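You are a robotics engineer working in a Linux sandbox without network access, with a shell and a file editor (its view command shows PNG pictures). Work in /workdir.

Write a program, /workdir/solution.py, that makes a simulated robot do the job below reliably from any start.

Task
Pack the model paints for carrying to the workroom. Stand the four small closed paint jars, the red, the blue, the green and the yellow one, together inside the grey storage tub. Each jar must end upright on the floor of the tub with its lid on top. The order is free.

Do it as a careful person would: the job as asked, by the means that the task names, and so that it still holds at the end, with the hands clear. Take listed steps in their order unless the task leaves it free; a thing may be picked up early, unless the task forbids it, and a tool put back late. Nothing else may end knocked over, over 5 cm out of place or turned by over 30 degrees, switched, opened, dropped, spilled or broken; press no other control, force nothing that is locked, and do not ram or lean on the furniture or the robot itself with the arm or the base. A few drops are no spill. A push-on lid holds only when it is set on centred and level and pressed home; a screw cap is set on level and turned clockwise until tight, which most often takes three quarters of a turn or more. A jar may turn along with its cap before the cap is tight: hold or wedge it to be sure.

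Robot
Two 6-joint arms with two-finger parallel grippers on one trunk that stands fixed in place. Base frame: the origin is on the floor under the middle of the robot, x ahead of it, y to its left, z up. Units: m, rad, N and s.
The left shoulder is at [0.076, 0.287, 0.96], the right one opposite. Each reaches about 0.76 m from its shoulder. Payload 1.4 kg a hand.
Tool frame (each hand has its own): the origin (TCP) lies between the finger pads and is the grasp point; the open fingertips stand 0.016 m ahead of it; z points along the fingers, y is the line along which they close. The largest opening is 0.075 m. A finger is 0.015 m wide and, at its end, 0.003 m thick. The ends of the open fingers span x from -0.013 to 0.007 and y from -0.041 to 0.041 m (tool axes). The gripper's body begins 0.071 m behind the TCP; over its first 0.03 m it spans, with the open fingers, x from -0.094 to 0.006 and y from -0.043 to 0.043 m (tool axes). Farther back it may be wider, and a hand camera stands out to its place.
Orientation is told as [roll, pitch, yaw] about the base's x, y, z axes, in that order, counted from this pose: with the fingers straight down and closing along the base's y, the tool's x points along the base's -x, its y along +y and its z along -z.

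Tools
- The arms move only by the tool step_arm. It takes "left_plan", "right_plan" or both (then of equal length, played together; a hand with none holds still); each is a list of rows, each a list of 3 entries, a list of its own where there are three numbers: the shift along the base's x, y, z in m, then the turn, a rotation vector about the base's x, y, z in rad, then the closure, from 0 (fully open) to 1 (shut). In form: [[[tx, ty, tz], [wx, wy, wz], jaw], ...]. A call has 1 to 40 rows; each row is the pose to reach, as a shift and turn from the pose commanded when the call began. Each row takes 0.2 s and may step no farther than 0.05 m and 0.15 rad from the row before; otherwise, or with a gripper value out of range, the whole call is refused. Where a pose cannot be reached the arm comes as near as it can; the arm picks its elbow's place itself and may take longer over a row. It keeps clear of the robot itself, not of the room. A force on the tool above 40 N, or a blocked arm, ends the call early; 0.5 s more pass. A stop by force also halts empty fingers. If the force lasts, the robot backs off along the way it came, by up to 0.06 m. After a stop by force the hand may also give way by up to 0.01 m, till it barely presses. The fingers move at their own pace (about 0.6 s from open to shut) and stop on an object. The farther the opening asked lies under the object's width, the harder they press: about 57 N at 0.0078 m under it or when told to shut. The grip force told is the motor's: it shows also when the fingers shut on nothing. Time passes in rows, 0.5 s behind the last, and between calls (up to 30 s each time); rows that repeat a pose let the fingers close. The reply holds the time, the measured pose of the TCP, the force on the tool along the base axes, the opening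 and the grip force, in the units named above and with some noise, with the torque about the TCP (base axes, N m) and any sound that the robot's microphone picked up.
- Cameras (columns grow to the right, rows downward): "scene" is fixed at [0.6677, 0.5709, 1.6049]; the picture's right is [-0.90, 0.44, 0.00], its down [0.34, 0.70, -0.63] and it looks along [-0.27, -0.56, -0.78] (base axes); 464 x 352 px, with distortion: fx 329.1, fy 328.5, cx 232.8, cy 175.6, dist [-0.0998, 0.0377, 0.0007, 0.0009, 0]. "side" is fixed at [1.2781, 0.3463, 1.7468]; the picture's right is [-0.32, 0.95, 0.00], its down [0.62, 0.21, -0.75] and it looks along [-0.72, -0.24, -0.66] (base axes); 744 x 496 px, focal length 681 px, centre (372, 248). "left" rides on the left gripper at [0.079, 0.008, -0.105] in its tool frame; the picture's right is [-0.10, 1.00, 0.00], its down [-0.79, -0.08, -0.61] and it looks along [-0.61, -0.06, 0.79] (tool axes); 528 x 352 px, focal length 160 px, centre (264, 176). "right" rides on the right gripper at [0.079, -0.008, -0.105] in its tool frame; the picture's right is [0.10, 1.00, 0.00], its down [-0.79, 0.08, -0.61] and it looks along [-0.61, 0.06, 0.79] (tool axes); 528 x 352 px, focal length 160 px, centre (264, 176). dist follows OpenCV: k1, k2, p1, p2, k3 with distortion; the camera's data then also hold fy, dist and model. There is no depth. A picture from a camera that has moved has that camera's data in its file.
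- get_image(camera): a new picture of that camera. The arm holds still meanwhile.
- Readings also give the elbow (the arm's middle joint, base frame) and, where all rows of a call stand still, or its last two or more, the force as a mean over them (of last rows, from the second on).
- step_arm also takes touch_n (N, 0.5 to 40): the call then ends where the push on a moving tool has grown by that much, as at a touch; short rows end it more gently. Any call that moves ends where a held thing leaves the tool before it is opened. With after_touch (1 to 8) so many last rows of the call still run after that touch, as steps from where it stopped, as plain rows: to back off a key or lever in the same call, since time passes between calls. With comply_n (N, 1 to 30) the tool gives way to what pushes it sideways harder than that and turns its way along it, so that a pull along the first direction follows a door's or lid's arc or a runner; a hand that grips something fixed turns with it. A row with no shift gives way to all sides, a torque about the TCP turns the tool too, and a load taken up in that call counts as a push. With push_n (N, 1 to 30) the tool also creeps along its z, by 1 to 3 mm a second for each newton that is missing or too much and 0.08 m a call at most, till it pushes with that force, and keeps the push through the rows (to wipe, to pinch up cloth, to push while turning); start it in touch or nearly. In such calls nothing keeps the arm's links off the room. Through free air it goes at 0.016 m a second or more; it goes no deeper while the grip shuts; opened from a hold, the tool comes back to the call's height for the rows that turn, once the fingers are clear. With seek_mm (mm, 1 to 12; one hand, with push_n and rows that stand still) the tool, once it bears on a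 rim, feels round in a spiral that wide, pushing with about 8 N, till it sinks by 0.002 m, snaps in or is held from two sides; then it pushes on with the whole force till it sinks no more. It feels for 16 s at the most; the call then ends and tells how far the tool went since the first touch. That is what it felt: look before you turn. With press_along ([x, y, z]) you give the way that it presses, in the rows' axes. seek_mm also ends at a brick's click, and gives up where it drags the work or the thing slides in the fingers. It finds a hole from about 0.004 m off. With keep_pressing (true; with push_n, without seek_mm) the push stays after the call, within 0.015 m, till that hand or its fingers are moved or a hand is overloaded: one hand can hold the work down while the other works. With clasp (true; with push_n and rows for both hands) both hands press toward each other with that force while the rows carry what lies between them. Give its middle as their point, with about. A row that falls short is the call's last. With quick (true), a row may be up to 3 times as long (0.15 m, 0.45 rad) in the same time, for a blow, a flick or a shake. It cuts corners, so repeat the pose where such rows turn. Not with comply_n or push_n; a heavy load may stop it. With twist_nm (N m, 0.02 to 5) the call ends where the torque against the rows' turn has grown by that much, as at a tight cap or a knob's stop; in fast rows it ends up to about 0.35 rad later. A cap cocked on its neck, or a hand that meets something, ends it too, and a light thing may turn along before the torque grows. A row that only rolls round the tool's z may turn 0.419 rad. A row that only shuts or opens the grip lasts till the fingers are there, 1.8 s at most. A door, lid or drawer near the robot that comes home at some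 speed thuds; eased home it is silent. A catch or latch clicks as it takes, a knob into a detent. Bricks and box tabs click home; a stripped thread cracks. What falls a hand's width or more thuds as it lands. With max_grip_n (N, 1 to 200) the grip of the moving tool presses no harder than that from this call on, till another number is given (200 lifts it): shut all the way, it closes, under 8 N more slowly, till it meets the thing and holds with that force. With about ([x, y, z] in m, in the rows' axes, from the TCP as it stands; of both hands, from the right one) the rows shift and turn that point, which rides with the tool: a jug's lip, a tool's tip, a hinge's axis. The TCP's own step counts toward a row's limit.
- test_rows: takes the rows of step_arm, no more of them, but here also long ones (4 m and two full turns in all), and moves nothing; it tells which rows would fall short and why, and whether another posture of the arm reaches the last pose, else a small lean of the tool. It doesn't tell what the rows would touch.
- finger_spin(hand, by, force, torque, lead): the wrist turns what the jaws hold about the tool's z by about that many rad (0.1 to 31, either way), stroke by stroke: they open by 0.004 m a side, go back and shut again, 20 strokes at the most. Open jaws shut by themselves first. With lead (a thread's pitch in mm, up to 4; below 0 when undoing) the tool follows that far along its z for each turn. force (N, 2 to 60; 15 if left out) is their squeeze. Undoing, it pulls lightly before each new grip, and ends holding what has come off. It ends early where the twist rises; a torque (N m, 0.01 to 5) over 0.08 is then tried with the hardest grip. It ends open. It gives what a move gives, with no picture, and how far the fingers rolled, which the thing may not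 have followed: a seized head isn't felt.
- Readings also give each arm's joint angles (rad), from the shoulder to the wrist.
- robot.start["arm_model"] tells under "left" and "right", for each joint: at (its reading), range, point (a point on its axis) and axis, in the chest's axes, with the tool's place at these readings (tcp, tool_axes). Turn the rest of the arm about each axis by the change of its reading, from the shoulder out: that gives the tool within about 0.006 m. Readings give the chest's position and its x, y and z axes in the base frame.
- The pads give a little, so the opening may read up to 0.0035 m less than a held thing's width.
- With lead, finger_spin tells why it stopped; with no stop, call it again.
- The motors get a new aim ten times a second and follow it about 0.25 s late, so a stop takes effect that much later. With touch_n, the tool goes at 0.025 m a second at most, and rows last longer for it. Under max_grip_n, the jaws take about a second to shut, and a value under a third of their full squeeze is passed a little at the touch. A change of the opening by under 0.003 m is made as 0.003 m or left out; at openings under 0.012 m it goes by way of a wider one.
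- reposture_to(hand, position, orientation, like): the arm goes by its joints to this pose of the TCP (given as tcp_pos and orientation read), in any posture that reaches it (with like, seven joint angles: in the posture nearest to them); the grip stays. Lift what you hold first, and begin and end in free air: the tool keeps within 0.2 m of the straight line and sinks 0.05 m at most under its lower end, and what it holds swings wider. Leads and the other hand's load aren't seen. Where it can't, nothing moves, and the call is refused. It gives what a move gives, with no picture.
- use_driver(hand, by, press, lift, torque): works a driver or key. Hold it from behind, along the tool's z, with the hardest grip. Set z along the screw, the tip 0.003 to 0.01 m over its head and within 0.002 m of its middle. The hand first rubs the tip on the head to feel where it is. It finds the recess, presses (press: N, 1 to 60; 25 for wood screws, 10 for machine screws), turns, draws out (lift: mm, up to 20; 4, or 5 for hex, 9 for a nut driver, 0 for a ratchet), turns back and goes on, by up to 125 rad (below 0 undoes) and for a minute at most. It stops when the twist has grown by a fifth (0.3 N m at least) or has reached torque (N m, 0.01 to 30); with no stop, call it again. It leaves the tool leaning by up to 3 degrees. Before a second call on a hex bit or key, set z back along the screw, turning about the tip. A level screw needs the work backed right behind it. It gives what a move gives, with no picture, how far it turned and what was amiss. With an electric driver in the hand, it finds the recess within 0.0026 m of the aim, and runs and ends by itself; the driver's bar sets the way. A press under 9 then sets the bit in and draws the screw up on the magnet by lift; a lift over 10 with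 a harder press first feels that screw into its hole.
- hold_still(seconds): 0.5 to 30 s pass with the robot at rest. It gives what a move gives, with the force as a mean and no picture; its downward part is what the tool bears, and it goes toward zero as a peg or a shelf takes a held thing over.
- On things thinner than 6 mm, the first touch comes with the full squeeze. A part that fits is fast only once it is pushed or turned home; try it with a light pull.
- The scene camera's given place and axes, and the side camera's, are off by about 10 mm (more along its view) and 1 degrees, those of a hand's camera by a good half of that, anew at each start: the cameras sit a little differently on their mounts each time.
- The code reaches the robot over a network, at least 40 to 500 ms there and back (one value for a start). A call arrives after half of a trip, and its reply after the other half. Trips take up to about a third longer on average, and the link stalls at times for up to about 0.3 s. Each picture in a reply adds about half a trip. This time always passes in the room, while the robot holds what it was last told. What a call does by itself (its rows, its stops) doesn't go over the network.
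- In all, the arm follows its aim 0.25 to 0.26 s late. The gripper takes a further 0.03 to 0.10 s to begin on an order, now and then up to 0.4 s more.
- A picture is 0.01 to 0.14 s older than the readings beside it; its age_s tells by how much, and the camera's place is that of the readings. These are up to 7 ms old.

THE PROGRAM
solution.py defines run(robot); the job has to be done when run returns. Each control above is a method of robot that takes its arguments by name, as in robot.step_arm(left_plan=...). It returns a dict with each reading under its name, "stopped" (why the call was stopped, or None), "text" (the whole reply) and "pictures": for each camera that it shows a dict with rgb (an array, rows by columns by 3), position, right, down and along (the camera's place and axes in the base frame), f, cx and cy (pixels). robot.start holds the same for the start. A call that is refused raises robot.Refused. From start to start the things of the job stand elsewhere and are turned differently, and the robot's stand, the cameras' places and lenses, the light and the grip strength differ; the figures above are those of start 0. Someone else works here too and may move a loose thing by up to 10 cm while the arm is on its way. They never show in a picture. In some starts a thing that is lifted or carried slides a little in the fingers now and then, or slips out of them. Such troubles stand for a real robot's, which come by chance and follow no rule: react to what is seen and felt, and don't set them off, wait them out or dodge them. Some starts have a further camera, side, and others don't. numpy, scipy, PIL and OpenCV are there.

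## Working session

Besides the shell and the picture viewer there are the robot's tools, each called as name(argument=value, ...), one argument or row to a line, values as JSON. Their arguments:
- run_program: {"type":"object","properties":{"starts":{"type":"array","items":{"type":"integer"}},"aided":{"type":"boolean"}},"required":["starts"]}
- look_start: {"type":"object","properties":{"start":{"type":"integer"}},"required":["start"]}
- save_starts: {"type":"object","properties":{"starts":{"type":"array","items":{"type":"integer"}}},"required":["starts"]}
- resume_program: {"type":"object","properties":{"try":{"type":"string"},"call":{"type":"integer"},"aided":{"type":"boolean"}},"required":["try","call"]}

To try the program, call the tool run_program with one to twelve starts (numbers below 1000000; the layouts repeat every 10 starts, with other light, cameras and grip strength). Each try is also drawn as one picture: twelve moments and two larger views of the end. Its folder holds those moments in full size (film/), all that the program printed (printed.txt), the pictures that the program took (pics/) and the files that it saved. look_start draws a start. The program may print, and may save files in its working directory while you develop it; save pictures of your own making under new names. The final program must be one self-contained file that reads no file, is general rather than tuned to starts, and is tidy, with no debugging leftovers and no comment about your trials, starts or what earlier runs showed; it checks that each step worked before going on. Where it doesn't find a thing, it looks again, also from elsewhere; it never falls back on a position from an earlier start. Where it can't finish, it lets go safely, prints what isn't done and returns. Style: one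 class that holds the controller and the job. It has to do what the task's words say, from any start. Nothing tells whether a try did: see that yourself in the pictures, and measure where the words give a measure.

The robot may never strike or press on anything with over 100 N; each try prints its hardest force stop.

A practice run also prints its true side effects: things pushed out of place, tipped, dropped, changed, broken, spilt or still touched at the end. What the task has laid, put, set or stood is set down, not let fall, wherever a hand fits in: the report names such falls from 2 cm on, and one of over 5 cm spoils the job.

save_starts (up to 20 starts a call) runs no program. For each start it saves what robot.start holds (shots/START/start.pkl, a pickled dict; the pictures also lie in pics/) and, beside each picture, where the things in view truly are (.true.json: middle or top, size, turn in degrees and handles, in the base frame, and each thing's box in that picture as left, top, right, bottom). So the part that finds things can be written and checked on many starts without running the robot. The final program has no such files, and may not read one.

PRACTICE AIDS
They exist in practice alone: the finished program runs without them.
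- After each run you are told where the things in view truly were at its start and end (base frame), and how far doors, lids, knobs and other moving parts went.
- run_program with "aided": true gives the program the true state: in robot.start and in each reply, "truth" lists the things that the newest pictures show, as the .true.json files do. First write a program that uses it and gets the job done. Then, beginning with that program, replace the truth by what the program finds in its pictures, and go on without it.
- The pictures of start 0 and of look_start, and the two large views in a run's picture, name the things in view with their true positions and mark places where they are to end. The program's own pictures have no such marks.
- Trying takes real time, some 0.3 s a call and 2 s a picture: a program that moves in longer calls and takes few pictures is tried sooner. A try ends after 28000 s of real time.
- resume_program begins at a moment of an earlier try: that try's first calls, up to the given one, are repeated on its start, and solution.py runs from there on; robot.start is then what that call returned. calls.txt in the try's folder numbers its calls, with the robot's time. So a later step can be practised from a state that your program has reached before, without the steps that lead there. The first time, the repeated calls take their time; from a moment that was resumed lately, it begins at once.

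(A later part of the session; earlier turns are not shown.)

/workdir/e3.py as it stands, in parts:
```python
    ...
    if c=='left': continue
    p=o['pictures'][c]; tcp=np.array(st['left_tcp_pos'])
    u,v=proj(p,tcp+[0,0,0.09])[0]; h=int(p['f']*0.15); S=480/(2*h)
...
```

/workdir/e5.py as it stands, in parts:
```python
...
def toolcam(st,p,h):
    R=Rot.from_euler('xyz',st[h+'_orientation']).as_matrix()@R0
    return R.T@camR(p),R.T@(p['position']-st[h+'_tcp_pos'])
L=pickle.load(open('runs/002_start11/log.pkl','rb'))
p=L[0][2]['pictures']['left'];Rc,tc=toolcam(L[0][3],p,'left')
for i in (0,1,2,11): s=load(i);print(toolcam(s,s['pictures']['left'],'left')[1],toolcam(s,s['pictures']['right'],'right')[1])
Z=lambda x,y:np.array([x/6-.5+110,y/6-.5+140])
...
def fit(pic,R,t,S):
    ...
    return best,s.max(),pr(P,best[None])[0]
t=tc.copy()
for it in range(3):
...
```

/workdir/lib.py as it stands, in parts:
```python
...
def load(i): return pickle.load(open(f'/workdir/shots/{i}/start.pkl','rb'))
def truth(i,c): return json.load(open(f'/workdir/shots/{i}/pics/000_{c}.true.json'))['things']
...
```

View /workdir/view/z.png

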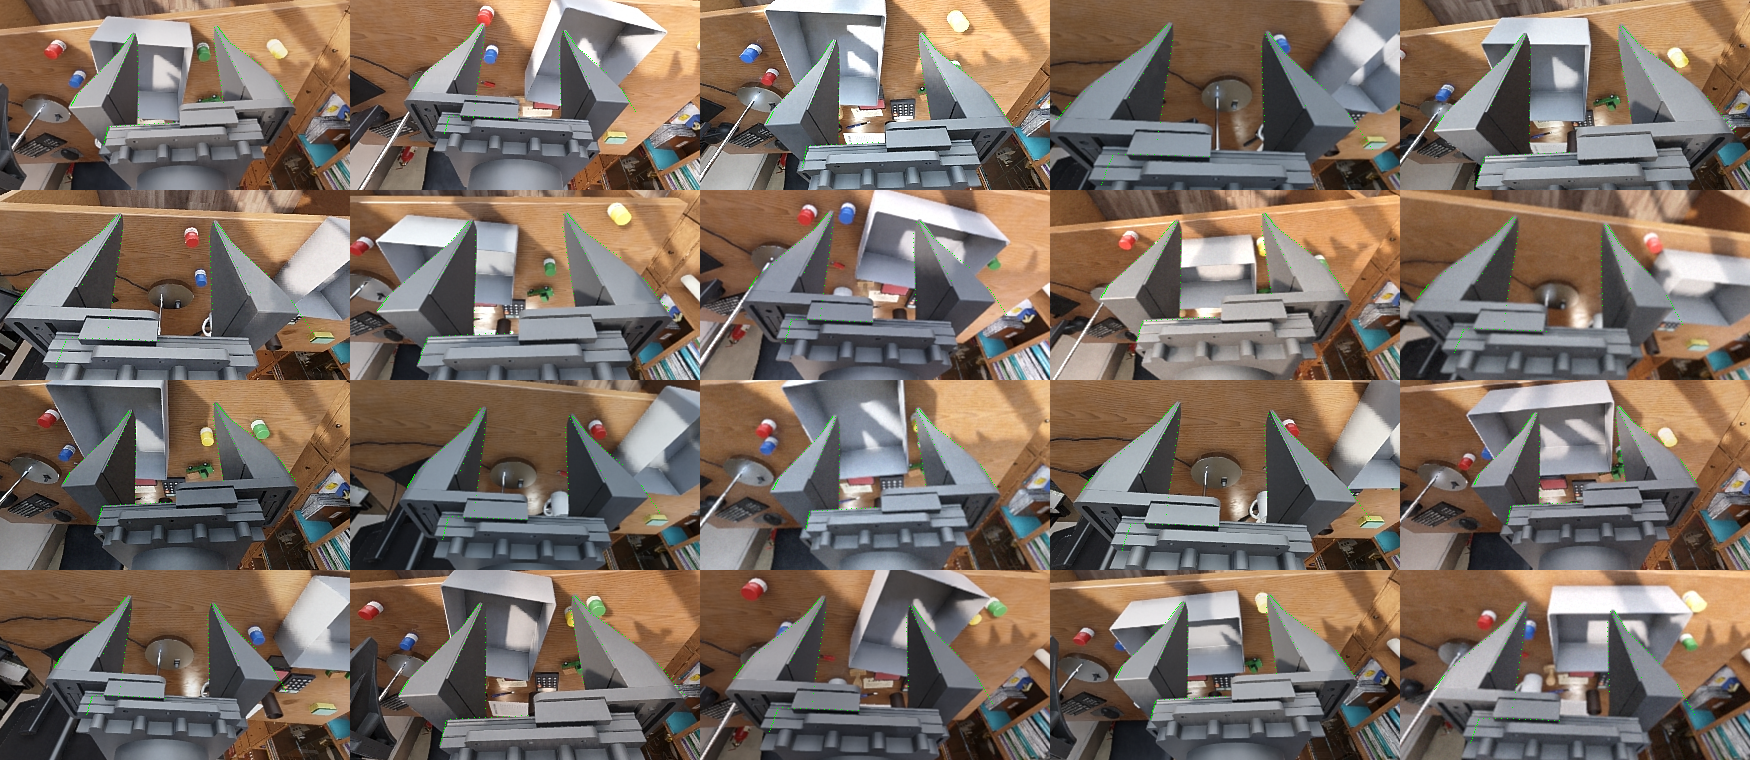

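```bash
cd /workdir; cat > e6.py <<'E'
from lib import *
src=open('e5.py').read(); exec(src[:src.index('t=tc.copy()')].replace('for i in (0,1,2,11)','for i in ()'))
V0=np.array([[4.5,37.5,16],[12.7,37.5,-59],[-6,37.5,16],[-44,37.5,-39.5],[4.5,41,16],[8.5,43.7,-16.5],[12.7,56,-58],[-3,41.5,-70.5],[-3,41.5,-80.5],[-3,30,-70.5]])/1000
E=[(0,1),(2,3),(4,5),(5,6),(0,4),(7,8),(7,9)];N=[16,16,10,12,2,4,4]
def pts(V):
    P=[];D=[]
    for s in(1,-1):
        for (a,b),n in zip(E,N):
            f=((np.arange(n)+.5)/n)[:,None];P.append((V[a]+f*(V[b]-V[a]))*[1,s,1]);D.append((0*f+V[b]-V[a])*[1,s,1]*.01)
    return np.vstack(P),np.vstack(D)
pics=[]
for i in range(20):
    s=load(i)
    for h in('left','right'):
        R,t0=toolcam(s,s['pictures'][h],h);S=[(V0[a]*[1,k,1],V0[b]*[1,k,1]) for a,b in E[:4]+E[5:] for k in(1,-1)]
        b,q,uv=fit(s['pictures'][h],R,t0,S)
        im=cv2.GaussianBlur(cv2.cvtColor(s['pictures'][h]['rgb'],cv2.COLOR_RGB2LAB).astype(np.float32)*np.float32([1,2.5,2.5]),(0,0),.8)
        pics.append(dict(R=R,t0=t0,x=np.r_[0,0,0,b-t0],gx=cv2.Sobel(im,-1,1,0)/8,gy=cv2.Sobel(im,-1,0,1)/8))
def pr(p,x,X):
    q=(X-p['t0']-x[3:])@(Rot.from_rotvec(x[:3]).as_matrix()@p['R']);return q[:,:2]/q[:,2:]*160.2+[263.5,175.5]
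V=V0.copy();sig=np.full(V.shape,.002);sig[:4,1]=.0001
for it in range(4):
    P,D=pts(V)
    for p in pics:
        uv=pr(p,p['x'],P);d=pr(p,p['x'],P+D)-uv;d/=np.linalg.norm(d,axis=1,keepdims=True);n=d[:,::-1]*[1,-1]
        o=np.linspace(-2.5,2.5,21);q=(uv[:,None]+o[None,:,None]*n[:,None]).astype(np.float32)
        g=np.linalg.norm(cv2.remap(p['gx'],q,None,2)*n[:,None,:1]+cv2.remap(p['gy'],q,None,2)*n[:,None,1:],axis=-1)
        k=g.argmax(1);p['m']=uv+o[k,None]*n;p['n']=n;p['w']=(g.max(1)>3)&(k>0)&(k<20)
    def res(z):
        V=z[:V0.size].reshape(-1,3);P,_=pts(V);r=[((V-V0)/sig).ravel()]
        for p,x in zip(pics,z[V0.size:].reshape(-1,6)):
            e=((pr(p,x,P)-p['m'])*p['n']).sum(1)*p['w'];r+=[np.sign(e)*np.sqrt(np.log1p((e/.5)**2))*.5,x[:3]/.007,x[3:]@p['R']/[.0035,.0035,.007]]
        return np.concatenate(r)
    o=least_squares(res,np.r_[V.ravel(),np.concatenate([p['x'] for p in pics])],max_nfev=6,x_scale=.001)
    V=o.x[:V0.size].reshape(-1,3);X=o.x[V0.size:].reshape(-1,6)
    for p,x in zip(pics,X):p['x']=x
    print(o.cost,X.mean(0),X.std(0))
print((V*1000).round(1)); print(X[0::2].mean(0),X[1::2].mean(0)); print(X[2],X[22])
E
python3 e6.py
```

```text
285.84706121379935 [ 0.0001 -0.0001 -0.0006 -0.0001  0.0006  0.0002] [0.0059 0.004  0.0041 0.005  0.0033 0.0058]
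288.69545178969327 [ 0.     -0.0001 -0.0007 -0.0001  0.0006 -0.0001] [0.0061 0.0044 0.004  0.005  0.0033 0.0057]
281.30607525659735 [ 0.     -0.0001 -0.0006 -0.0003  0.0006  0.0001] [0.0063 0.0044 0.0042 0.005  0.0033 0.0057]
282.4149923636563 [ 0.0002 -0.0001 -0.0005 -0.0004  0.0006  0.0002] [0.0063 0.0046 0.0043 0.005  0.0034 0.0057]
[[  4.2  37.4  16.5]
 [ 11.2  37.7 -58.9]
 [ -6.1  37.4  16. ]
 [-44.4  37.5 -39.2]
 [  6.6  39.8  14.2]
 [  8.5  43.4 -15. ]
 [ 10.6  58.4 -57.2]
 [ -1.   42.7 -70.6]
 [ -2.3  42.8 -80.6]
 [ -0.5  30.2 -70.5]]
[-0.0041 -0.0008 -0.0023 -0.0027 -0.0001  0.0013] [ 0.0045  0.0007  0.0012  0.0019  0.0013 -0.0009]
[-0.0029  0.008  -0.0013  0.0046 -0.0031  0.0009] [-0.0096  0.0022 -0.0028  0.0003  0.0061  0.0023]
```

```bash
cd /workdir
mkdir -p src; cat > src/00_head.py <<'E'
"""Stands the red, blue, green and yellow paint jars upright in the grey storage tub."""
from types import SimpleNamespace

import cv2
import numpy as np
from scipy.optimize import least_squares
from scipy.spatial.transform import Rotation

# Sizes of the things of the job, in metres.
TUB_HALF = np.array([0.15, 0.11])
TUB_HEIGHT = 0.11
TUB_WALL = 0.003
TUB_FLOOR = 0.004
JAR_RADIUS = 0.0175
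JAR_HEIGHT = 0.049
COLOURS = ("red", "blue", "green", "yellow")

# The hands.
ARMS = ("left", "right")
UP = np.array([0.0, 0.0, 1.0])
FINGERS_DOWN = np.diag([-1.0, 1.0, -1.0])
PAD = np.array([-0.003, 0.0, 0.0])  # middle of the finger pads in the tool frame
FULL_GAP = 0.075
PICK_GAP = 0.062
RELEASE_GAP = 0.054
GRIP_HEIGHT = 0.034  # of the pads over the foot of a jar
GRIP_FORCE = 35.0
CARRY_HEIGHT = 0.175  # of the pads over the desk
JOINT_MARGIN = 0.04


class PaintPacker:
    """Finds the tub and the jars, plans the grips, drives the arms and checks the result."""

E
cat > src/30_kin.py <<'E'
    # ------------------------------------------------------------------ kinematics

    @staticmethod
    def attitude(yaw, pitch=0.0, roll=0.0):
        """Tool axes for a heading, a forward lean of the fingers and a sideways lean."""
        angles = np.stack(np.broadcast_arrays(yaw, roll, -np.asarray(pitch)), axis=-1)
        return Rotation.from_euler("ZXY", angles).as_matrix() @ FINGERS_DOWN

    @staticmethod
    def wrap(angle):
        return (angle + np.pi) % (2 * np.pi) - np.pi

    def build_arm(self, name):
        """Link lengths and joint limits of one arm, from the robot's own model."""
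        model = self.state["arm_model"][name]
        chest = np.array(self.state["chest position"])
        point = np.array(model["point"]) + chest
        tcp, axes = np.array(model["tcp"]) + chest, np.array(model["tool_axes"]).T
        wrist = point[6] + axes[:, 2] * ((point[5] - point[6]) @ axes[:, 2])
        arm = SimpleNamespace(
            name=name, side=np.sign(point[0, 1]), base=point[0, :2],
            shoulder=(np.linalg.norm((point[1] - point[0])[:2]), point[1, 2]),
            upper=np.linalg.norm(point[3] - point[1]), fore=np.linalg.norm(point[4] - point[3]),
            neck=np.linalg.norm(wrist - point[4]), wrist=(wrist - tcp) @ axes,
            gap=FULL_GAP, mount=np.zeros(3), twist=np.zeros(3))
        used = [1, 3, 4, 5, 6]
        limits = np.array(model["range"])[used]
        offset = self.solve_arm(arm, tcp[None], axes[None])[0] - np.array(model["at"])[used]
        arm.limits = limits + offset[:, None]
        arm.limits[3:] = limits[3:] - limits[3:].mean(axis=1, keepdims=True)
        return arm

    @staticmethod
    def solve_arm(arm, points, axes):
        """Shoulder, elbow and wrist angles for many tool poses. Out of reach, the elbow's is negative."""
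        wrist = points + axes @ arm.wrist
        flat = wrist[:, :2] - arm.base
        radius = np.linalg.norm(flat, axis=1)
        out = np.c_[flat / radius[:, None], np.zeros(len(flat))]
        fingers = axes[:, :, 2]
        pitch = np.arctan2((fingers * out).sum(1), -fingers[:, 2])
        swing = np.arcsin(np.clip(fingers[:, 1] * out[:, 0] - fingers[:, 0] * out[:, 1], -1, 1))
        back = -out * np.cos(pitch)[:, None] - UP * np.sin(pitch)[:, None]
        roll = np.arctan2((axes[:, :, 1] * back).sum(1), (axes[:, :, 0] * back).sum(1))
        ahead = radius - arm.neck * np.sin(pitch) - arm.shoulder[0]
        above = wrist[:, 2] + arm.neck * np.cos(pitch) - arm.shoulder[1]
        cosine = (ahead ** 2 + above ** 2 - arm.upper ** 2 - arm.fore ** 2) / (2 * arm.upper * arm.fore)
        elbow = np.arccos(np.clip(cosine, -1, 1)) - np.maximum(cosine - 1, 0)
        shoulder = np.arctan2(ahead, above) - np.arctan2(
            arm.fore * np.sin(elbow), arm.upper + arm.fore * np.cos(elbow))
        return np.c_[shoulder, elbow, np.pi - pitch - shoulder - elbow, swing, roll]

    def joint_room(self, arm, points, axes):
        """How far the joint nearest to its end is from it, for many tool poses."""
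        angles = self.solve_arm(arm, points, axes)
        return np.minimum(angles - arm.limits[:, 0], arm.limits[:, 1] - angles).min(axis=1)

    @staticmethod
    def bearing(arm, points):
        return np.arctan2(points[..., 1] - arm.base[1], points[..., 0] - arm.base[0])

    def eased(self, arm, points, axes):
        """Leans each pose outward just as far as the arm needs to reach it; tells which it reaches."""
        bearing = self.bearing(arm, points)
        hinge = np.c_[np.sin(bearing), -np.cos(bearing), np.zeros(len(points))]
        notch = Rotation.from_rotvec(0.02 * hinge).as_matrix()
        result, short = axes.copy(), np.arange(len(points))
        for _ in range(55):
            short = short[self.joint_room(arm, points[short], result[short]) < JOINT_MARGIN]
            if not len(short):
                break
            result[short] = notch[short] @ result[short]
        result[short] = axes[short]
        return result, ~np.isin(np.arange(len(points)), short)

E
cat > t1.py <<'E'
from lib import *
exec(open('src/00_head.py').read()+open('src/30_kin.py').read())
c=PaintPacker();c.state=load(11);A={h:c.build_arm(h) for h in ARMS};print(A['left'],A['right'].limits)
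L=pickle.load(open('runs/002_start11/log.pkl','rb'))
for tag,cam,o,st in L[::3]:
    R=Rot.from_euler('xyz',st['left_orientation']).as_matrix()@FINGERS_DOWN
    print(c.solve_arm(A['left'],np.array([st['left_tcp_pos']]),R[None])[0],np.array(st['left_joint angles'])[[1,3,4,5,6]],c.joint_room(A['left'],np.array([st['left_tcp_pos']]),R[None]))
r=np.arange(.1,.8,.002)
for z in (.79,.84,.93):
  for yaw in (0,45,90,110):
    o=[]
    for th in (-20,-10,0,10,20,30,45):
        P=np.c_[.06+r,.3+0*r,z+0*r];m=c.joint_room(A['left'],P,np.repeat(c.attitude(np.radians(yaw),np.radians(th))[None],len(r),0))>.04
        o.append((r[m].min().round(3),r[m].max().round(3)) if m.any() else (0,0))
    print(z,yaw,np.array(o).ravel())
E
python3 t1.py
```

```text
namespace(name='left', side=np.float64(1.0), base=array([0.06  , 0.2998]), shoulder=(np.float64(0.020000999975001262), np.float64(0.9599)), upper=np.float64(0.26397676034075424), fore=np.float64(0.25219547973744494), neck=np.float64(0.07404175272828889), wrist=array([-0.044 , -0.0001, -0.1663]), gap=0.075, mount=array([0., 0., 0.]), twist=array([0., 0., 0.]), limits=array([[-1.5357,  2.0597],
       [-0.2056,  2.8138],
       [-1.2956,  1.7762],
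       [-1.5359,  1.5359],
       [-2.0595,  2.0595]])) [[-1.5362  2.0592]
 [-0.2048  2.8146]
 [-1.296   1.7758]
 [-1.5359  1.5359]
 [-2.0595  2.0595]]
[0.3453 1.1767 1.622  0.0059 0.0616] [0.344 1.419 1.381 1.576 0.061] [0.1542]
[ 0.4702  1.5764  1.097  -0.0001  0.0563] [0.469 1.817 0.855 1.569 0.058] [0.6792]
[ 0.4154  1.5701  1.1587  0.0036 -0.4736] [ 0.414  1.812  0.916  1.574 -0.473] [0.6175]
[0.3692 1.6319 1.1419 0.0098 0.9252] [0.368 1.873 0.902 1.581 0.925] [0.6343]
[0.2827 1.7512 1.1054 0.0028 1.4978] [0.283 1.991 0.864 1.574 1.499] [0.5617]
[ 0.4507  1.5554  1.1331 -0.0069  0.055 ] [0.45  1.796 0.892 1.564 0.054] [0.6431]
[0.5816 1.6361 0.9221 0.0041 0.0478] [0.581 1.876 0.682 1.574 0.047] [0.8541]
[ 0.8545  0.4969  1.7769 -0.0024  0.5537] [0.853 0.74  1.534 1.569 0.553] [-0.0008]
[1.1319 0.6393 1.348  0.0016 0.6333] [1.131 0.881 1.107 1.573 0.634] [0.4282]
0.79 0 [0.1   0.392 0.1   0.442 0.1   0.494 0.1   0.55  0.126 0.592 0.176 0.634 0.25  0.694]
0.79 45 [0.1   0.428 0.1   0.466 0.1   0.506 0.1   0.55  0.108 0.58  0.134 0.61  0.162 0.652]
0.79 90 [0.1   0.522 0.1   0.532 0.1   0.536 0.1   0.536 0.1   0.53  0.108 0.524 0.254 0.51 ]
0.79 110 [0.1   0.584 0.1   0.576 0.1   0.552 0.1   0.53  0.184 0.512 0.    0.    0.    0.   ]
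0.84 0 [0.1   0.37  0.1   0.426 0.1   0.476 0.1   0.54  0.1   0.584 0.1   0.626 0.21  0.688]
0.84 45 [0.1   0.408 0.1   0.45  0.1   0.488 0.1   0.532 0.1   0.57  0.1   0.602 0.1   0.646]
0.84 90 [0.1   0.51  0.1   0.514 0.1   0.518 0.1   0.518 0.1   0.516 0.108 0.512 0.254 0.494]
0.84 110 [0.1   0.57  0.1   0.546 0.1   0.532 0.1   0.516 0.184 0.492 0.    0.    0.    0.   ]
0.93 0 [0.1   0.278 0.1   0.356 0.1   0.426 0.1   0.484 0.1   0.554 0.1   0.6   0.1   0.666]
0.93 45 [0.1   0.328 0.1   0.388 0.1   0.438 0.1   0.482 0.1   0.518 0.1   0.572 0.106 0.622]
0.93 90 [0.1   0.462 0.1   0.466 0.1   0.468 0.1   0.468 0.1   0.462 0.108 0.454 0.254 0.42 ]
0.93 110 [0.1   0.524 0.1   0.506 0.1   0.484 0.1   0.456 0.184 0.42  0.    0.    0.    0.   ]
```

```bash
cd /workdir; python3 - <<'E'
p='src/30_kin.py';s=open(p).read()
s=s.replace("""keepdims=True)
        return arm""","""keepdims=True)
        arm.limits[1, 0] = 0.15  # never stretch the elbow straight
        return arm""")
open(p,'w').write(s)
E
cat > src/40_plan.py <<'E'
    # ------------------------------------------------------------------ planning

    @staticmethod
    def hand_shape(arm, gap):
        """Balls (centres in the tool frame, radii) that cover the fingers, the body and the camera."""
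        half = gap / 2
        mirrored = [
            ((0.004, half + 0.001, 0.014), (0.007, half + 0.004, -0.015), 3, 0.002),
            ((0.007, half + 0.004, -0.015), (0.009, half + 0.019, -0.058), 4, 0.002),
            ((-0.007, half + 0.001, 0.014), (-0.044, half + 0.003, -0.040), 4, 0.002),
            ((0.009, half + 0.018, -0.064), (-0.085, half + 0.018, -0.060), 6, 0.004),
            ((-0.088, half + 0.018, -0.062), (-0.088, 0.010, -0.062), 3, 0.006),
            ((0.004, 0.041, -0.073), (-0.092, 0.041, -0.073), 3, 0.002)]
        single = [
            ((-0.010, 0.0, -0.112), (0.079, 0.008 * arm.side, -0.112), 7, 0.006),
            ((0.086, 0.008 * arm.side, -0.114), (0.086, 0.008 * arm.side, -0.114), 1, 0.018),
            ((-0.044, 0.0, -0.110), (-0.044, 0.0, -0.190), 4, 0.034)]
        runs = [(np.linspace(a, b, n) * [1, s, 1], r) for a, b, n, r in mirrored for s in (1, -1)]
        runs += [(np.linspace(a, b, n), r) for a, b, n, r in single]
        centres = np.vstack([points for points, _ in runs])
        radii = np.concatenate([np.full(len(points), r) for points, r in runs])
        return centres, radii + 0.04 * np.linalg.norm(centres, axis=1)

    def to_tub(self, points):
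        """Level coordinates along and across the tub."""
        x, y, yaw = self.tub
        return (points[..., :2] - [x, y]) @ np.array([[np.cos(yaw), -np.sin(yaw)], [np.sin(yaw), np.cos(yaw)]])

    @staticmethod
    def box_distance(first, second):
        return np.hypot(np.maximum(first, 0), np.maximum(second, 0)) + np.minimum(np.maximum(first, second), 0)

    def outside_tub(self, points):
        """Level distance from the tub's outer wall; negative within it."""
        beyond = np.abs(self.to_tub(points)) - TUB_HALF
        return self.box_distance(beyond[..., 0], beyond[..., 1])

    def ground(self, points):
        return self.desk + TUB_FLOOR * (self.outside_tub(points) < 0)

    def clearance(self, arm, grips, axes, gap, others):
        """Least distance of the hand from the tub's walls, the ground and other jars, for many poses."""
        centres, radii = self.hand_shape(arm, gap)
        balls = grips[:, None] + (centres - PAD) @ axes.transpose(0, 2, 1)
        level = self.outside_tub(balls)
        level = np.where((self.outside_tub(grips) < 0)[:, None], -level - TUB_WALL, level)
        room = self.box_distance(level, balls[..., 2] - self.desk - TUB_HEIGHT)
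        over_ground = balls[..., 2] - self.ground(grips)[:, None]
        room = np.minimum(room, np.where(centres[:, 2] > -0.03, np.inf, over_ground))
        for jar in others:
            offset = balls - jar.centre
            along = offset @ jar.axis
            across = np.sqrt(np.maximum((offset ** 2).sum(-1) - along ** 2, 0))
            room = np.minimum(room, self.box_distance(across - JAR_RADIUS, np.abs(along) - JAR_HEIGHT / 2))
        return (room - radii).min(axis=1)

    def grip_costs(self, arm, grips, angles, gap, others, base_cost=0.0):
        """Cost of coming straight down to each grip point with its (yaw, pitch, roll)."""
        axes = self.attitude(*angles.T)
        joint_room = self.joint_room(arm, grips - axes @ PAD, axes)
        turn = self.wrap(angles[:, 0] - self.bearing(arm, grips))
        cost = (base_cost + 4 * np.exp(-np.maximum(joint_room, 0) / 0.06)
                + 0.15 * turn ** 2 + 1.0 * angles[:, 1] ** 2 + 35 * angles[:, 2] ** 2)
        live = np.flatnonzero((joint_room > JOINT_MARGIN) & np.isfinite(cost))
        room = np.full(len(grips), np.inf)
        for rise in (0.0, 0.02, 0.045, 0.07, 0.1):
            if not len(live):
                break
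            points = grips[live] + rise * UP
            leaning, reached = self.eased(arm, points - axes[live] @ PAD, axes[live])
            room[live] = np.minimum(room[live], self.clearance(arm, points, leaning, gap, others))
            live = live[reached & (room[live] > -0.002)]
            if rise == 0:
                live = self.cheapest(live, cost[live] + 10 * np.exp(-room[live] / 0.008), angles[live, 1], 150)
        total = np.full(len(grips), np.inf)
        total[live] = cost[live] + 10 * np.exp(-room[live] / 0.008)
        self.dbg_room = room
        return total

    @staticmethod
    def cheapest(index, cost, group, count):
        """The `count` cheapest entries of `index` in each group."""
        order = np.lexsort((cost, group))
        rank = np.arange(len(order)) - np.searchsorted(group[order], group[order])
        return index[order[rank < count]]

    @staticmethod
    def combinations(*values):
        return np.stack(np.meshgrid(*values, indexing="ij"), axis=-1).reshape(-1, len(values))

    def pick_options(self, arm, jar, others):
        """Ways to grip a standing jar: angles and costs."""
        grip = jar.centre + (GRIP_HEIGHT - JAR_HEIGHT / 2) * UP
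        angles = np.radians(self.combinations(np.arange(-110, 111, 5), np.arange(-25, 51, 5), [-10, -5, 0, 5, 10]))
        angles[:, 0] += self.bearing(arm, grip)
        grips = np.tile(grip, (len(angles), 1))
        return grips, angles, self.grip_costs(arm, grips, angles, PICK_GAP, others)

    def place_options(self, arm, others, pitches):
        """Ways to stand a jar in the tub: grip points, angles and costs."""
        x, y, yaw = self.tub
        local = self.combinations(np.linspace(-0.11, 0.11, 12), np.linspace(-0.07, 0.07, 8), [0.0])
        spots = Rotation.from_euler("z", yaw).apply(local) + [x, y, self.desk + TUB_FLOOR + GRIP_HEIGHT]
        free = -self.outside_tub(spots) - TUB_WALL - JAR_RADIUS
        for jar in others:
            free = np.minimum(free, np.linalg.norm((spots - jar.centre)[:, :2], axis=1) - 2 * JAR_RADIUS)
        spot_cost = 10 * np.exp(-free / 0.008) + 8 * np.maximum(0.025 - (spots[:, 1] - y) * arm.side, 0)
        table = self.combinations(np.flatnonzero(free > 0.01), np.arange(-105, 106, 15), pitches, [-6, 0, 6])
        index = table[:, 0].astype(int)
        grips, angles = spots[index], np.radians(table[:, 1:])
        angles[:, 0] += self.bearing(arm, grips)
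        return grips, angles, self.grip_costs(arm, grips, angles, RELEASE_GAP, others, spot_cost[index])

E
cat > t2.py <<'E'
from lib import *
import time
exec(''.join(open('src/'+f).read() for f in('00_head.py','30_kin.py','40_plan.py')))
for i in range(10):
    c=PaintPacker();c.state=load(i);A={h:c.build_arm(h) for h in ARMS};T=truth(i,'scene')
    tb=[t for t in T if t['name']=='storage tub'][0];c.tub=np.r_[tb['centre'][:2],np.radians(tb['yaw'])];c.desk=.756
    J=[SimpleNamespace(centre=np.array(t['centre']),axis=UP) for t in T if t['name']=='paint pot']
    print('layout',i,c.tub)
    for j in J:
        t0=time.time();arm=A['left' if j.centre[1]>0 else 'right'];oth=[o for o in J if o is not j]
        g,a,k=c.pick_options(arm,j,oth);r1=c.dbg_room;G,B,K=c.place_options(arm,oth,np.arange(-25,51,5));r2=c.dbg_room
        p=c.cheapest(np.arange(len(k)),k,a[:,1],1);q=c.cheapest(np.arange(len(K)),K,B[:,1],1)
        M=k[p,None]+K[q]+35*(a[p,1,None]-B[q,1])**2;m,n=np.unravel_index(M.argmin(),M.shape);m=p[m];n=q[n]
        print('  ',j.centre[:2],'wall %.3f'%c.outside_tub(j.centre),'pick',np.degrees(a[m]).round(),'%.2f %.3f'%(k[m],r1[m]),'place',G[n,:2].round(3),np.degrees(B[n]).round(),'%.2f %.3f'%(K[n],r2[n]),'%.1fs'%(time.time()-t0))
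        j.centre=G[n]-[0,0,.01]
E
python3 t2.py
```

```text
layout 0 [ 0.497  0.007 -0.192]
   [ 0.403 -0.238] wall 0.148 pick [10. 20.  0.] 0.12 0.066 place [ 0.525 -0.009] [ 2. 20.  0.] 0.36 0.036 1.8s
   [ 0.527 -0.233] wall 0.120 pick [-12.   0.   0.] 0.03 0.062 place [ 0.442 -0.013] [22.  0.  0.] 0.63 0.024 1.2s
   [0.455 0.176] wall 0.048 pick [ 68. -10.   0.] 0.68 0.028 place [0.438 0.069] [-76.  -5.   0.] 0.60 0.025 1.2s
   [0.465 0.38 ] wall 0.250 pick [11.  0.  0.] 0.00 0.069 place [0.516 0.054] [-88.   0.   6.] 1.87 0.018 0.7s
layout 1 [ 0.426  -0.022  -0.1745]
   [ 0.521 -0.285] wall 0.133 pick [2. 5. 0.] 0.01 0.067 place [ 0.434 -0.034] [5. 5. 0.] 0.24 0.038 2.2s
   [ 0.419 -0.286] wall 0.151 pick [ 2. -5.  0.] 0.01 0.065 place [ 0.352 -0.039] [12. -5.  0.] 0.54 0.026 1.5s
   [0.55  0.305] wall 0.234 pick [66. -5.  0.] 0.26 0.065 place [0.366 0.039] [-85.  -5.   0.] 0.74 0.023 1.0s
   [0.379 0.28 ] wall 0.179 pick [-4. -5.  0.] 0.01 0.065 place [0.484 0.019] [-124.   -5.    0.] 1.18 0.021 0.8s
layout 2 [0.549 0.032 3.002]
   [ 0.453 -0.402] wall 0.333 pick [-15.  40.   0.] 0.56 0.040 place [0.597 0.015] [ 0. 40.  0.] 0.74 0.035 1.1s
   [ 0.623 -0.353] wall 0.261 pick [-5. 40.  0.] 0.56 0.040 place [0.546 0.083] [38. 40.  6.] 2.08 0.023 0.9s
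   [0.521 0.275] wall 0.127 pick [17. -5.  0.] 0.17 0.047 place [0.461 0.054] [-1. -5.  0.] 0.86 0.026 1.2s
   [0.558 0.397] wall 0.253 pick [91. -5.  0.] 0.36 0.065 place [0.515 0.006] [57. -5. -6.] 2.20 0.019 0.6s
layout 3 [ 0.514  -0.084  -1.6581]
   [ 0.483 -0.383] wall 0.151 pick [-26.  -5.   0.] 0.04 0.049 place [ 0.501 -0.113] [83. -5.  0.] 0.29 0.039 1.8s
   [ 0.461 -0.283] wall 0.053 pick [-78. -10.   0.] 0.64 0.028 place [ 0.536 -0.176] [120. -10.   0.] 1.27 0.022 1.3s
   [0.558 0.17 ] wall 0.107 pick [-10.  35.   0.] 0.40 0.049 place [ 0.566 -0.058] [-35.  35.   0.] 1.78 0.016 0.8s
   [0.369 0.315] wall 0.245 pick [3. 0. 0.] 0.00 0.069 place [0.492 0.008] [-94.   0.   6.] 1.99 0.017 0.6s
layout 4 [0.58   0.     1.5708]
   [ 0.436 -0.206] wall 0.066 pick [44. 40.  0.] 0.64 0.036 place [0.59 0.03] [62. 40.  0.] 1.43 0.025 1.0s
   [ 0.586 -0.182] wall 0.032 pick [88. 40.  0.] 2.43 0.014 place [ 0.65 -0.05] [ 8. 40.  0.] 3.08 0.014 0.6s
   [0.592 0.363] wall 0.213 pick [ 7. 40.  0.] 0.56 0.040 place [ 0.57 -0.07] [-66.  40.   0.] 1.95 0.023 0.7s
   [0.5   0.183] wall 0.033 pick [-90.  45.   0.] 2.09 0.017 place [0.63 0.09] [40. 50. -6.] 3.16 0.014 0.4s
layout 5 [ 0.472  -0.003  -0.0873]
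   [ 0.449 -0.231] wall 0.119 pick [-5.  5.  0.] 0.02 0.059 place [ 0.461 -0.012] [21.  5.  0.] 0.35 0.031 2.3s
   [ 0.595 -0.254] wall 0.129 pick [ 5. 30.  0.] 0.28 0.061 place [ 0.541 -0.019] [ 0. 30.  0.] 0.72 0.028 1.6s
   [0.515 0.362] wall 0.257 pick [38. -5.  0.] 0.10 0.065 place [0.405 0.033] [-38.  -5.   0.] 0.48 0.027 1.1s
   [0.537 0.217] wall 0.115 pick [25.  0.  0.] 0.09 0.059 place [0.486 0.046] [-106.    0.    0.] 1.58 0.018 0.8s
layout 6 [ 0.421   0.018  -3.0543]
   [ 0.439 -0.262] wall 0.171 pick [-19.   5.   0.] 0.15 0.036 place [0.432 0.009] [10.  5.  0.] 0.22 0.044 2.6s
   [ 0.508 -0.289] wall 0.203 pick [ 1. -5.  0.] 0.05 0.065 place [ 0.354 -0.018] [29. -5.  0.] 0.43 0.026 1.8s
   [0.551 0.203] wall 0.063 pick [ 69. -10.   0.] 0.69 0.028 place [0.387 0.065] [-51. -10.   0.] 0.77 0.022 1.2s
   [0.449 0.173] wall 0.042 pick [ 92. -10.   0.] 0.93 0.028 place [0.486 0.074] [-118.  -10.    0.] 1.17 0.021 0.9s
layout 7 [ 0.429   0.026  -1.5533]
   [ 0.559 -0.297] wall 0.176 pick [-15.   5.   0.] 0.06 0.054 place [0.419 0.016] [71.  5.  0.] 0.41 0.030 2.4s
   [ 0.513 -0.195] wall 0.072 pick [-42.  -5.   0.] 0.60 0.025 place [ 0.401 -0.065] [65. -5.  0.] 0.61 0.024 1.2s
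   [0.562 0.227] wall 0.055 pick [ 77. -10.   0.] 0.73 0.028 place [0.398 0.095] [ -1. -10.   0.] 0.55 0.025 1.4s
   [0.499 0.351] wall 0.174 pick [ 52. -10.   0.] 0.16 0.061 place [0.478 0.077] [-133.  -10.    0.] 1.80 0.017 1.0s
layout 8 [ 0.478  -0.034  -0.2443]
   [ 0.414 -0.396] wall 0.257 pick [-5.  5.  0.] 0.03 0.052 place [ 0.485 -0.046] [1. 5. 0.] 0.24 0.038 2.5s
   [ 0.546 -0.359] wall 0.189 pick [-72.  -5.   0.] 0.25 0.065 place [ 0.398 -0.066] [50. -5.  0.] 0.59 0.024 1.8s
   [0.435 0.219] wall 0.125 pick [98. -5.  0.] 0.80 0.031 place [0.398 0.017] [-25.  -5.   0.] 0.58 0.024 1.2s
   [0.466 0.163] wall 0.078 pick [ 31. -10.   0.] 0.26 0.036 place [0.539 0.002] [-137.  -10.    6.] 1.84 0.021 0.6s
layout 9 [ 0.508  -0.034   1.6232]
   [ 0.511 -0.373] wall 0.189 pick [-9.  0.  0.] 0.01 0.060 place [ 0.48  -0.066] [59.  0.  0.] 0.47 0.026 1.7s
   [ 0.543 -0.261] wall 0.079 pick [-40.  -5.   5.] 0.53 0.034 place [ 0.543 -0.122] [110.  -5.   0.] 1.15 0.022 1.0s
   [0.572 0.242] wall 0.122 pick [84. -5.  0.] 0.47 0.040 place [0.493 0.055] [-89.  -5.   6.] 1.03 0.026 0.9s
   [0.418 0.175] wall 0.063 pick [-84.  35.   0.] 0.96 0.026 place [ 0.557 -0.021] [-33.  35.   6.] 2.14 0.017 0.6s
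```

```bash
cd /workdir; python3 - <<'E'
p='src/40_plan.py';s=open(p).read()
s=s.replace("1.0 * angles[:, 1] ** 2","3 * angles[:, 1] ** 2").replace("        self.dbg_room = room\n","")
s=s[:s.index("    def pick_options")]+'''    def options(self, arm, grips, angles, gap, others, base_cost=0.0):
        """The feasible ones among many grips, whose yaw is given relative to the arm's bearing."""
        angles = np.radians(angles)
        angles[:, 0] += self.bearing(arm, grips)
        cost = self.grip_costs(arm, grips, angles, gap, others, base_cost)
        good = np.isfinite(cost)
        return SimpleNamespace(grips=grips[good], angles=angles[good], cost=cost[good])

    def pick_options(self, arm, jar):
        """Ways to grip a standing jar."""
        angles = self.combinations(np.arange(-110, 111, 5), PITCHES, [-10, -5, 0, 5, 10])
        grips = np.tile(jar.centre + (GRIP_HEIGHT - JAR_HEIGHT / 2) * UP, (len(angles), 1))
        return self.options(arm, grips, angles, PICK_GAP, self.others(jar))

    def others(self, jar):
        return [other for other in self.jars.values() if other.colour != jar.colour]

    @staticmethod
    def crowding(spots, neighbours):
        """Cost of standing a jar at each spot for its nearness to these neighbours."""
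        distance = np.linalg.norm(spots[:, None, :2] - np.reshape(neighbours, (-1, 3))[:, :2], axis=-1)
        return np.exp((0.062 - distance) / 0.011).sum(axis=1)

    def tub_spots(self):
        x, y, yaw = self.tub
        local = self.combinations(np.linspace(-0.105, 0.105, 13), np.linspace(-0.066, 0.066, 9), [0.0])
        return Rotation.from_euler("z", yaw).apply(local) + [x, y, self.desk + TUB_FLOOR + GRIP_HEIGHT]

    def place_options(self, arm, spots, pitches, others, reserved=()):
        """Ways to stand a jar at one of the spots."""
        crowding = self.crowding(spots, [jar.centre for jar in others] + list(reserved))
        table = self.combinations(np.arange(len(spots)), np.arange(-105, 106, 15), pitches, [-6, 0, 6])
        index = table[:, 0].astype(int)
        return self.options(arm, spots[index], table[:, 1:], RELEASE_GAP, others, crowding[index])

    @staticmethod
    def pair_up(picks, places):
        """For each way to set down, the best way to pick up and their joint cost: both must lean alike."""
        best = PaintPacker.cheapest(np.arange(len(picks.cost)), picks.cost, picks.angles[:, 1], 1)
        mismatch = places.angles[:, 1, None] - picks.angles[best, 1]
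        total = places.cost[:, None] + picks.cost[best] + np.where(np.abs(mismatch) < 0.18, 35 * mismatch ** 2, 1e3)
        return best[total.argmin(axis=1)], total.min(axis=1)

    def share_out(self, waiting):
        """Gives each waiting jar an arm, a way to grip it and a spot, so that all fit into the tub."""
        spots = self.tub_spots()
        packed = [jar for jar in self.jars.values() if jar.colour not in [w.colour for w in waiting]]
        costs, plans, places = np.full((len(waiting), len(spots)), 100.0), {}, {}
        for row, jar in enumerate(waiting):
            for arm in self.arms:
                if jar.centre[1] * arm.side < -0.15:
                    continue
                if arm.name not in places:
                    places[arm.name] = self.place_options(arm, spots, PITCHES, packed)
                picks, ways = self.pick_options(arm, jar), places[arm.name]
                if not len(picks.cost) or not len(ways.cost):
                    continue
                pick, total = self.pair_up(picks, ways)
                spot = np.linalg.norm(ways.grips[:, None] - spots, axis=-1).argmin(axis=1)
                for way in self.cheapest(np.arange(len(total)), total, spot, 1):
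                    if total[way] < costs[row, spot[way]]:
                        costs[row, spot[way]] = total[way]
                        plans[row, spot[way]] = SimpleNamespace(
                            jar=jar, arm=arm, angles=picks.angles[pick[way]], pick_cost=picks.cost[pick[way]],
                            spot=spots[spot[way]], spot_angles=ways.angles[way], cost=total[way])
        near = np.stack([self.crowding(spots, spot) for spot in spots])
        chosen, total = np.zeros((1, 0), int), np.zeros(1)
        for row in range(len(waiting)):
            grown = total[:, None] + costs[row] + near[chosen].sum(axis=1)
            old, new = np.unravel_index(np.argsort(grown, axis=None)[:4000], grown.shape)
            chosen, total = np.c_[chosen[old], new], grown[old, new]
        return [plans[key] for key in enumerate(chosen[0]) if key in plans]

'''
s=s.replace("angles[live, 1], 150)","angles[live, 1], 500)")
open(p,'w').write(s)
p='src/00_head.py';s=open(p).read()
s=s.replace("JOINT_MARGIN = 0.04\n","JOINT_MARGIN = 0.04\nPITCHES = np.arange(-25, 51, 5)  # forward leans of the fingers that are considered, in degrees\n")
open(p,'w').write(s)
E
cat > aided.py <<'E'
    def __init__(self, robot):
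        self.robot=robot; self.state=robot.start; self.log=[]
        self.arms=[self.build_arm(n) for n in ARMS]
        for a in self.arms: a.angles=np.zeros(3)
        self.desk=.756; self.take(robot.start['truth'])
    def take(self,T):
        P=[t for t in T if t['name']=='paint pot']
        if len(P)==4: 
            new={c:SimpleNamespace(colour=c,centre=np.array(t['centre']),axis=UP,tilt=t['tilt']) for c,t in zip(COLOURS,P)}
            for c in new:
                if hasattr(self,'jars') and np.linalg.norm(new[c].centre-self.jars[c].centre)>.01 and c!=getattr(self,'held',None): print('MOVED',self.state['clock'],c,self.jars[c].centre,new[c].centre,new[c].tilt)
            self.jars=new
        else: print('pots',len(P))
        for t in T:
            if t['name']=='storage tub':
                n=np.r_[t['centre'][:2],np.radians(t['yaw'])]
                if hasattr(self,'tub') and np.abs(n-self.tub).max()>.003: print('TUB MOVED',self.state['clock'],self.tub,n)
                self.tub=n
    def pic(self,c,tag):
        o=self.robot.get_image(camera=c); self.log.append((tag,c,o,self.state)); self.take(o['truth'])
    def pose(self,arm):
        R=Rotation.from_euler('xyz',self.state[arm.name+'_orientation']).as_matrix()@FINGERS_DOWN
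        return np.array(self.state[arm.name+'_tcp_pos']),R
    def pads(self,arm):
        p,R=self.pose(arm); return p+R@PAD
    def send(self,arm,rows,**kw):
        self.state=s=self.robot.step_arm(**{arm.name+'_plan':[[list(map(float,r[:3])),list(map(float,r[3:])),float(np.clip(1-arm.gap/FULL_GAP,0,1))] for r in rows]},**kw)
        ex=[l for l in s['text'].split('\n') if not l.startswith(('left_','right_','chest','clock','left joints','right joints'))]
        if s['stopped'] or ex: print('  !!',s['clock'],s['stopped'],ex)
        return not s['stopped']
    def move(self,arm,point,angles=None,step=0.03,**kw):
        start=self.pads(arm); point=np.asarray(point,float); angles=arm.angles if angles is None else np.asarray(angles,float)
        f=np.linspace(0,1,61)[1:,None]
        pts=start+f*(point-start); ax=self.attitude(*(arm.angles+f*(angles-arm.angles)).T)
        ax,ok=self.eased(arm,pts-ax@PAD,ax); pts=pts-ax@PAD
        p0,R0=self.pose(arm); pts=np.vstack([p0,pts]); rot=Rotation.from_matrix(np.concatenate([R0[None],ax]))
        eff=np.r_[0,np.cumsum(np.maximum(np.linalg.norm(np.diff(pts,axis=0),axis=1)/step,(rot[1:]*rot[:-1].inv()).magnitude()/.13)+1e-6)]
        t=np.linspace(0,eff[-1],int(np.ceil(eff[-1]))+1)[1:]
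        from scipy.spatial.transform import Slerp
        rot=Slerp(eff,rot)(t); pts=np.stack([np.interp(t,eff,c) for c in pts.T],1)
        arm.angles=angles; R0=Rotation.from_matrix(R0)
        for k in range(0,len(t),22):
            P,R=pts[k:k+22],rot[k:k+22]
            if not self.send(arm,np.c_[P-p0,(R*R0.inv()).as_rotvec()],**kw): return False
            p0,R0=P[-1],R[-1]
        print('  mv',self.state['clock'],arm.name,point.round(3),'err',((self.pads(arm)-point)*1000).round(1),'F',self.state[arm.name+'_contact_force'],self.state[arm.name+'_finger_gap'])
        return True
    def park(self,arm): arm.gap=FULL_GAP; self.move(arm,[.35,.34*arm.side,1.04],[0,.35,0])
    def job(self):
        for a in self.arms: self.park(a)
        for c in self.robot.start['pictures']: self.pic(c,'survey')
        last=None
        for it in range(7):
            W=[j for j in self.jars.values() if self.outside_tub(j.centre)>0 and j.tilt<20 and j.centre[2]>.7]
            if not W: break
            plans=self.share_out(W)
            if not plans: break
            pl=min(plans,key=lambda p:p.pick_cost-(p.arm is last)); arm=pl.arm; c=pl.jar.colour
            print('PLAN',c,arm.name,pl.jar.centre,np.degrees(pl.angles).round(),pl.spot.round(3),np.degrees(pl.spot_angles).round(),round(pl.cost,2))
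            if last is not None and last is not arm: self.move(last,[.35,.34*last.side,self.desk+CARRY_HEIGHT],[0,.35,0]); self.park(last)
            last=arm; g=pl.jar.centre+[0,0,.01]; top=self.desk+CARRY_HEIGHT; arm.gap=PICK_GAP
            moved=False
            for z,tag in((top,'above'),(g[2]+.055,'hover'),(g[2]+.035,'near'),(g[2],'down')):
                self.move(arm,np.r_[g[:2],z],pl.angles,step=.03 if z==top else .012); self.pic(arm.name,tag+':'+c)
                if np.linalg.norm(self.jars[c].centre-pl.jar.centre)>.008: moved=True;break
            if moved: self.move(arm,np.r_[g[:2],top]); continue
            self.move(arm,g)
            arm.gap=0; self.send(arm,np.zeros((2,6)),max_grip_n=GRIP_FORCE); self.held=c; self.pic(arm.name,'grip:'+c)
            ok=self.move(arm,np.r_[g[:2],top],step=.02); self.pic(arm.name,'lift:'+c); print('  jar-pads',((self.jars[c].centre-self.pads(arm))*1000).round(),self.jars[c].tilt)
            if ok:
                for z,tag in((top,'over'),(pl.spot[2]+.025,'in')):
                    ok=ok and self.move(arm,np.r_[pl.spot[:2],z],pl.spot_angles,step=.02); self.pic(arm.name,tag+':'+c); print('  jar-pads',((self.jars[c].centre-self.pads(arm))*1000).round(),self.jars[c].tilt)
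            if not ok:
                print('LOST',c,self.jars[c].centre,self.jars[c].tilt); self.held=None; arm.gap=FULL_GAP; self.move(arm,np.r_[self.pads(arm)[:2],top]); self.pic(arm.name,'lost:'+c); self.pic('scene','lost:'+c); print('LOST',c,self.jars[c].centre,self.jars[c].tilt); continue
            self.move(arm,pl.spot+[0,0,.014])
            z0=self.pads(arm)[2]; lags=[]
            for k in range(1,14):
                self.send(arm,[[0,0,-.002,0,0,0],[0,0,-.004,0,0,0]]); lag=self.pads(arm)[2]-(z0-.004*k); lags.append((round(lag*1000,1).item(),self.state[arm.name+'_contact_force'][2]))
                if lag>.007: break
            print('  lags',lags,'z-spot',round(self.pads(arm)[2]-pl.spot[2],4))
            self.send(arm,[[0,0,lag-.002,0,0,0]]); self.pic(arm.name,'set:'+c); print('  set',self.jars[c].centre,self.jars[c].tilt)
            arm.gap=RELEASE_GAP; self.send(arm,np.zeros((2,6))); self.pic(arm.name,'rel:'+c); self.held=None
            self.move(arm,np.r_[self.pads(arm)[:2],top],step=.015); self.pic(arm.name,'up:'+c)
        self.move(last,[.35,.34*last.side,self.desk+CARRY_HEIGHT],[0,.35,0]); self.park(last)
        for c in self.robot.start['pictures']: self.pic(c,'final')

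def run(robot):
    import pickle,io,contextlib
    c=PaintPacker(robot); f=io.StringIO()
    try:
        with contextlib.redirect_stdout(f): c.job()
    finally:
        pickle.dump(c.log,open('log.pkl','wb')); open('out.txt','w').write(f.getvalue())
        print('\n'.join(l[:200] for l in f.getvalue().split('\n') if 'MOVED' in l or 'LOST' in l or '!!' in l))
E
cat src/00_head.py src/30_kin.py src/40_plan.py aided.py > solution.py; python3 -c "import solution"
```

```text
(no output)
```

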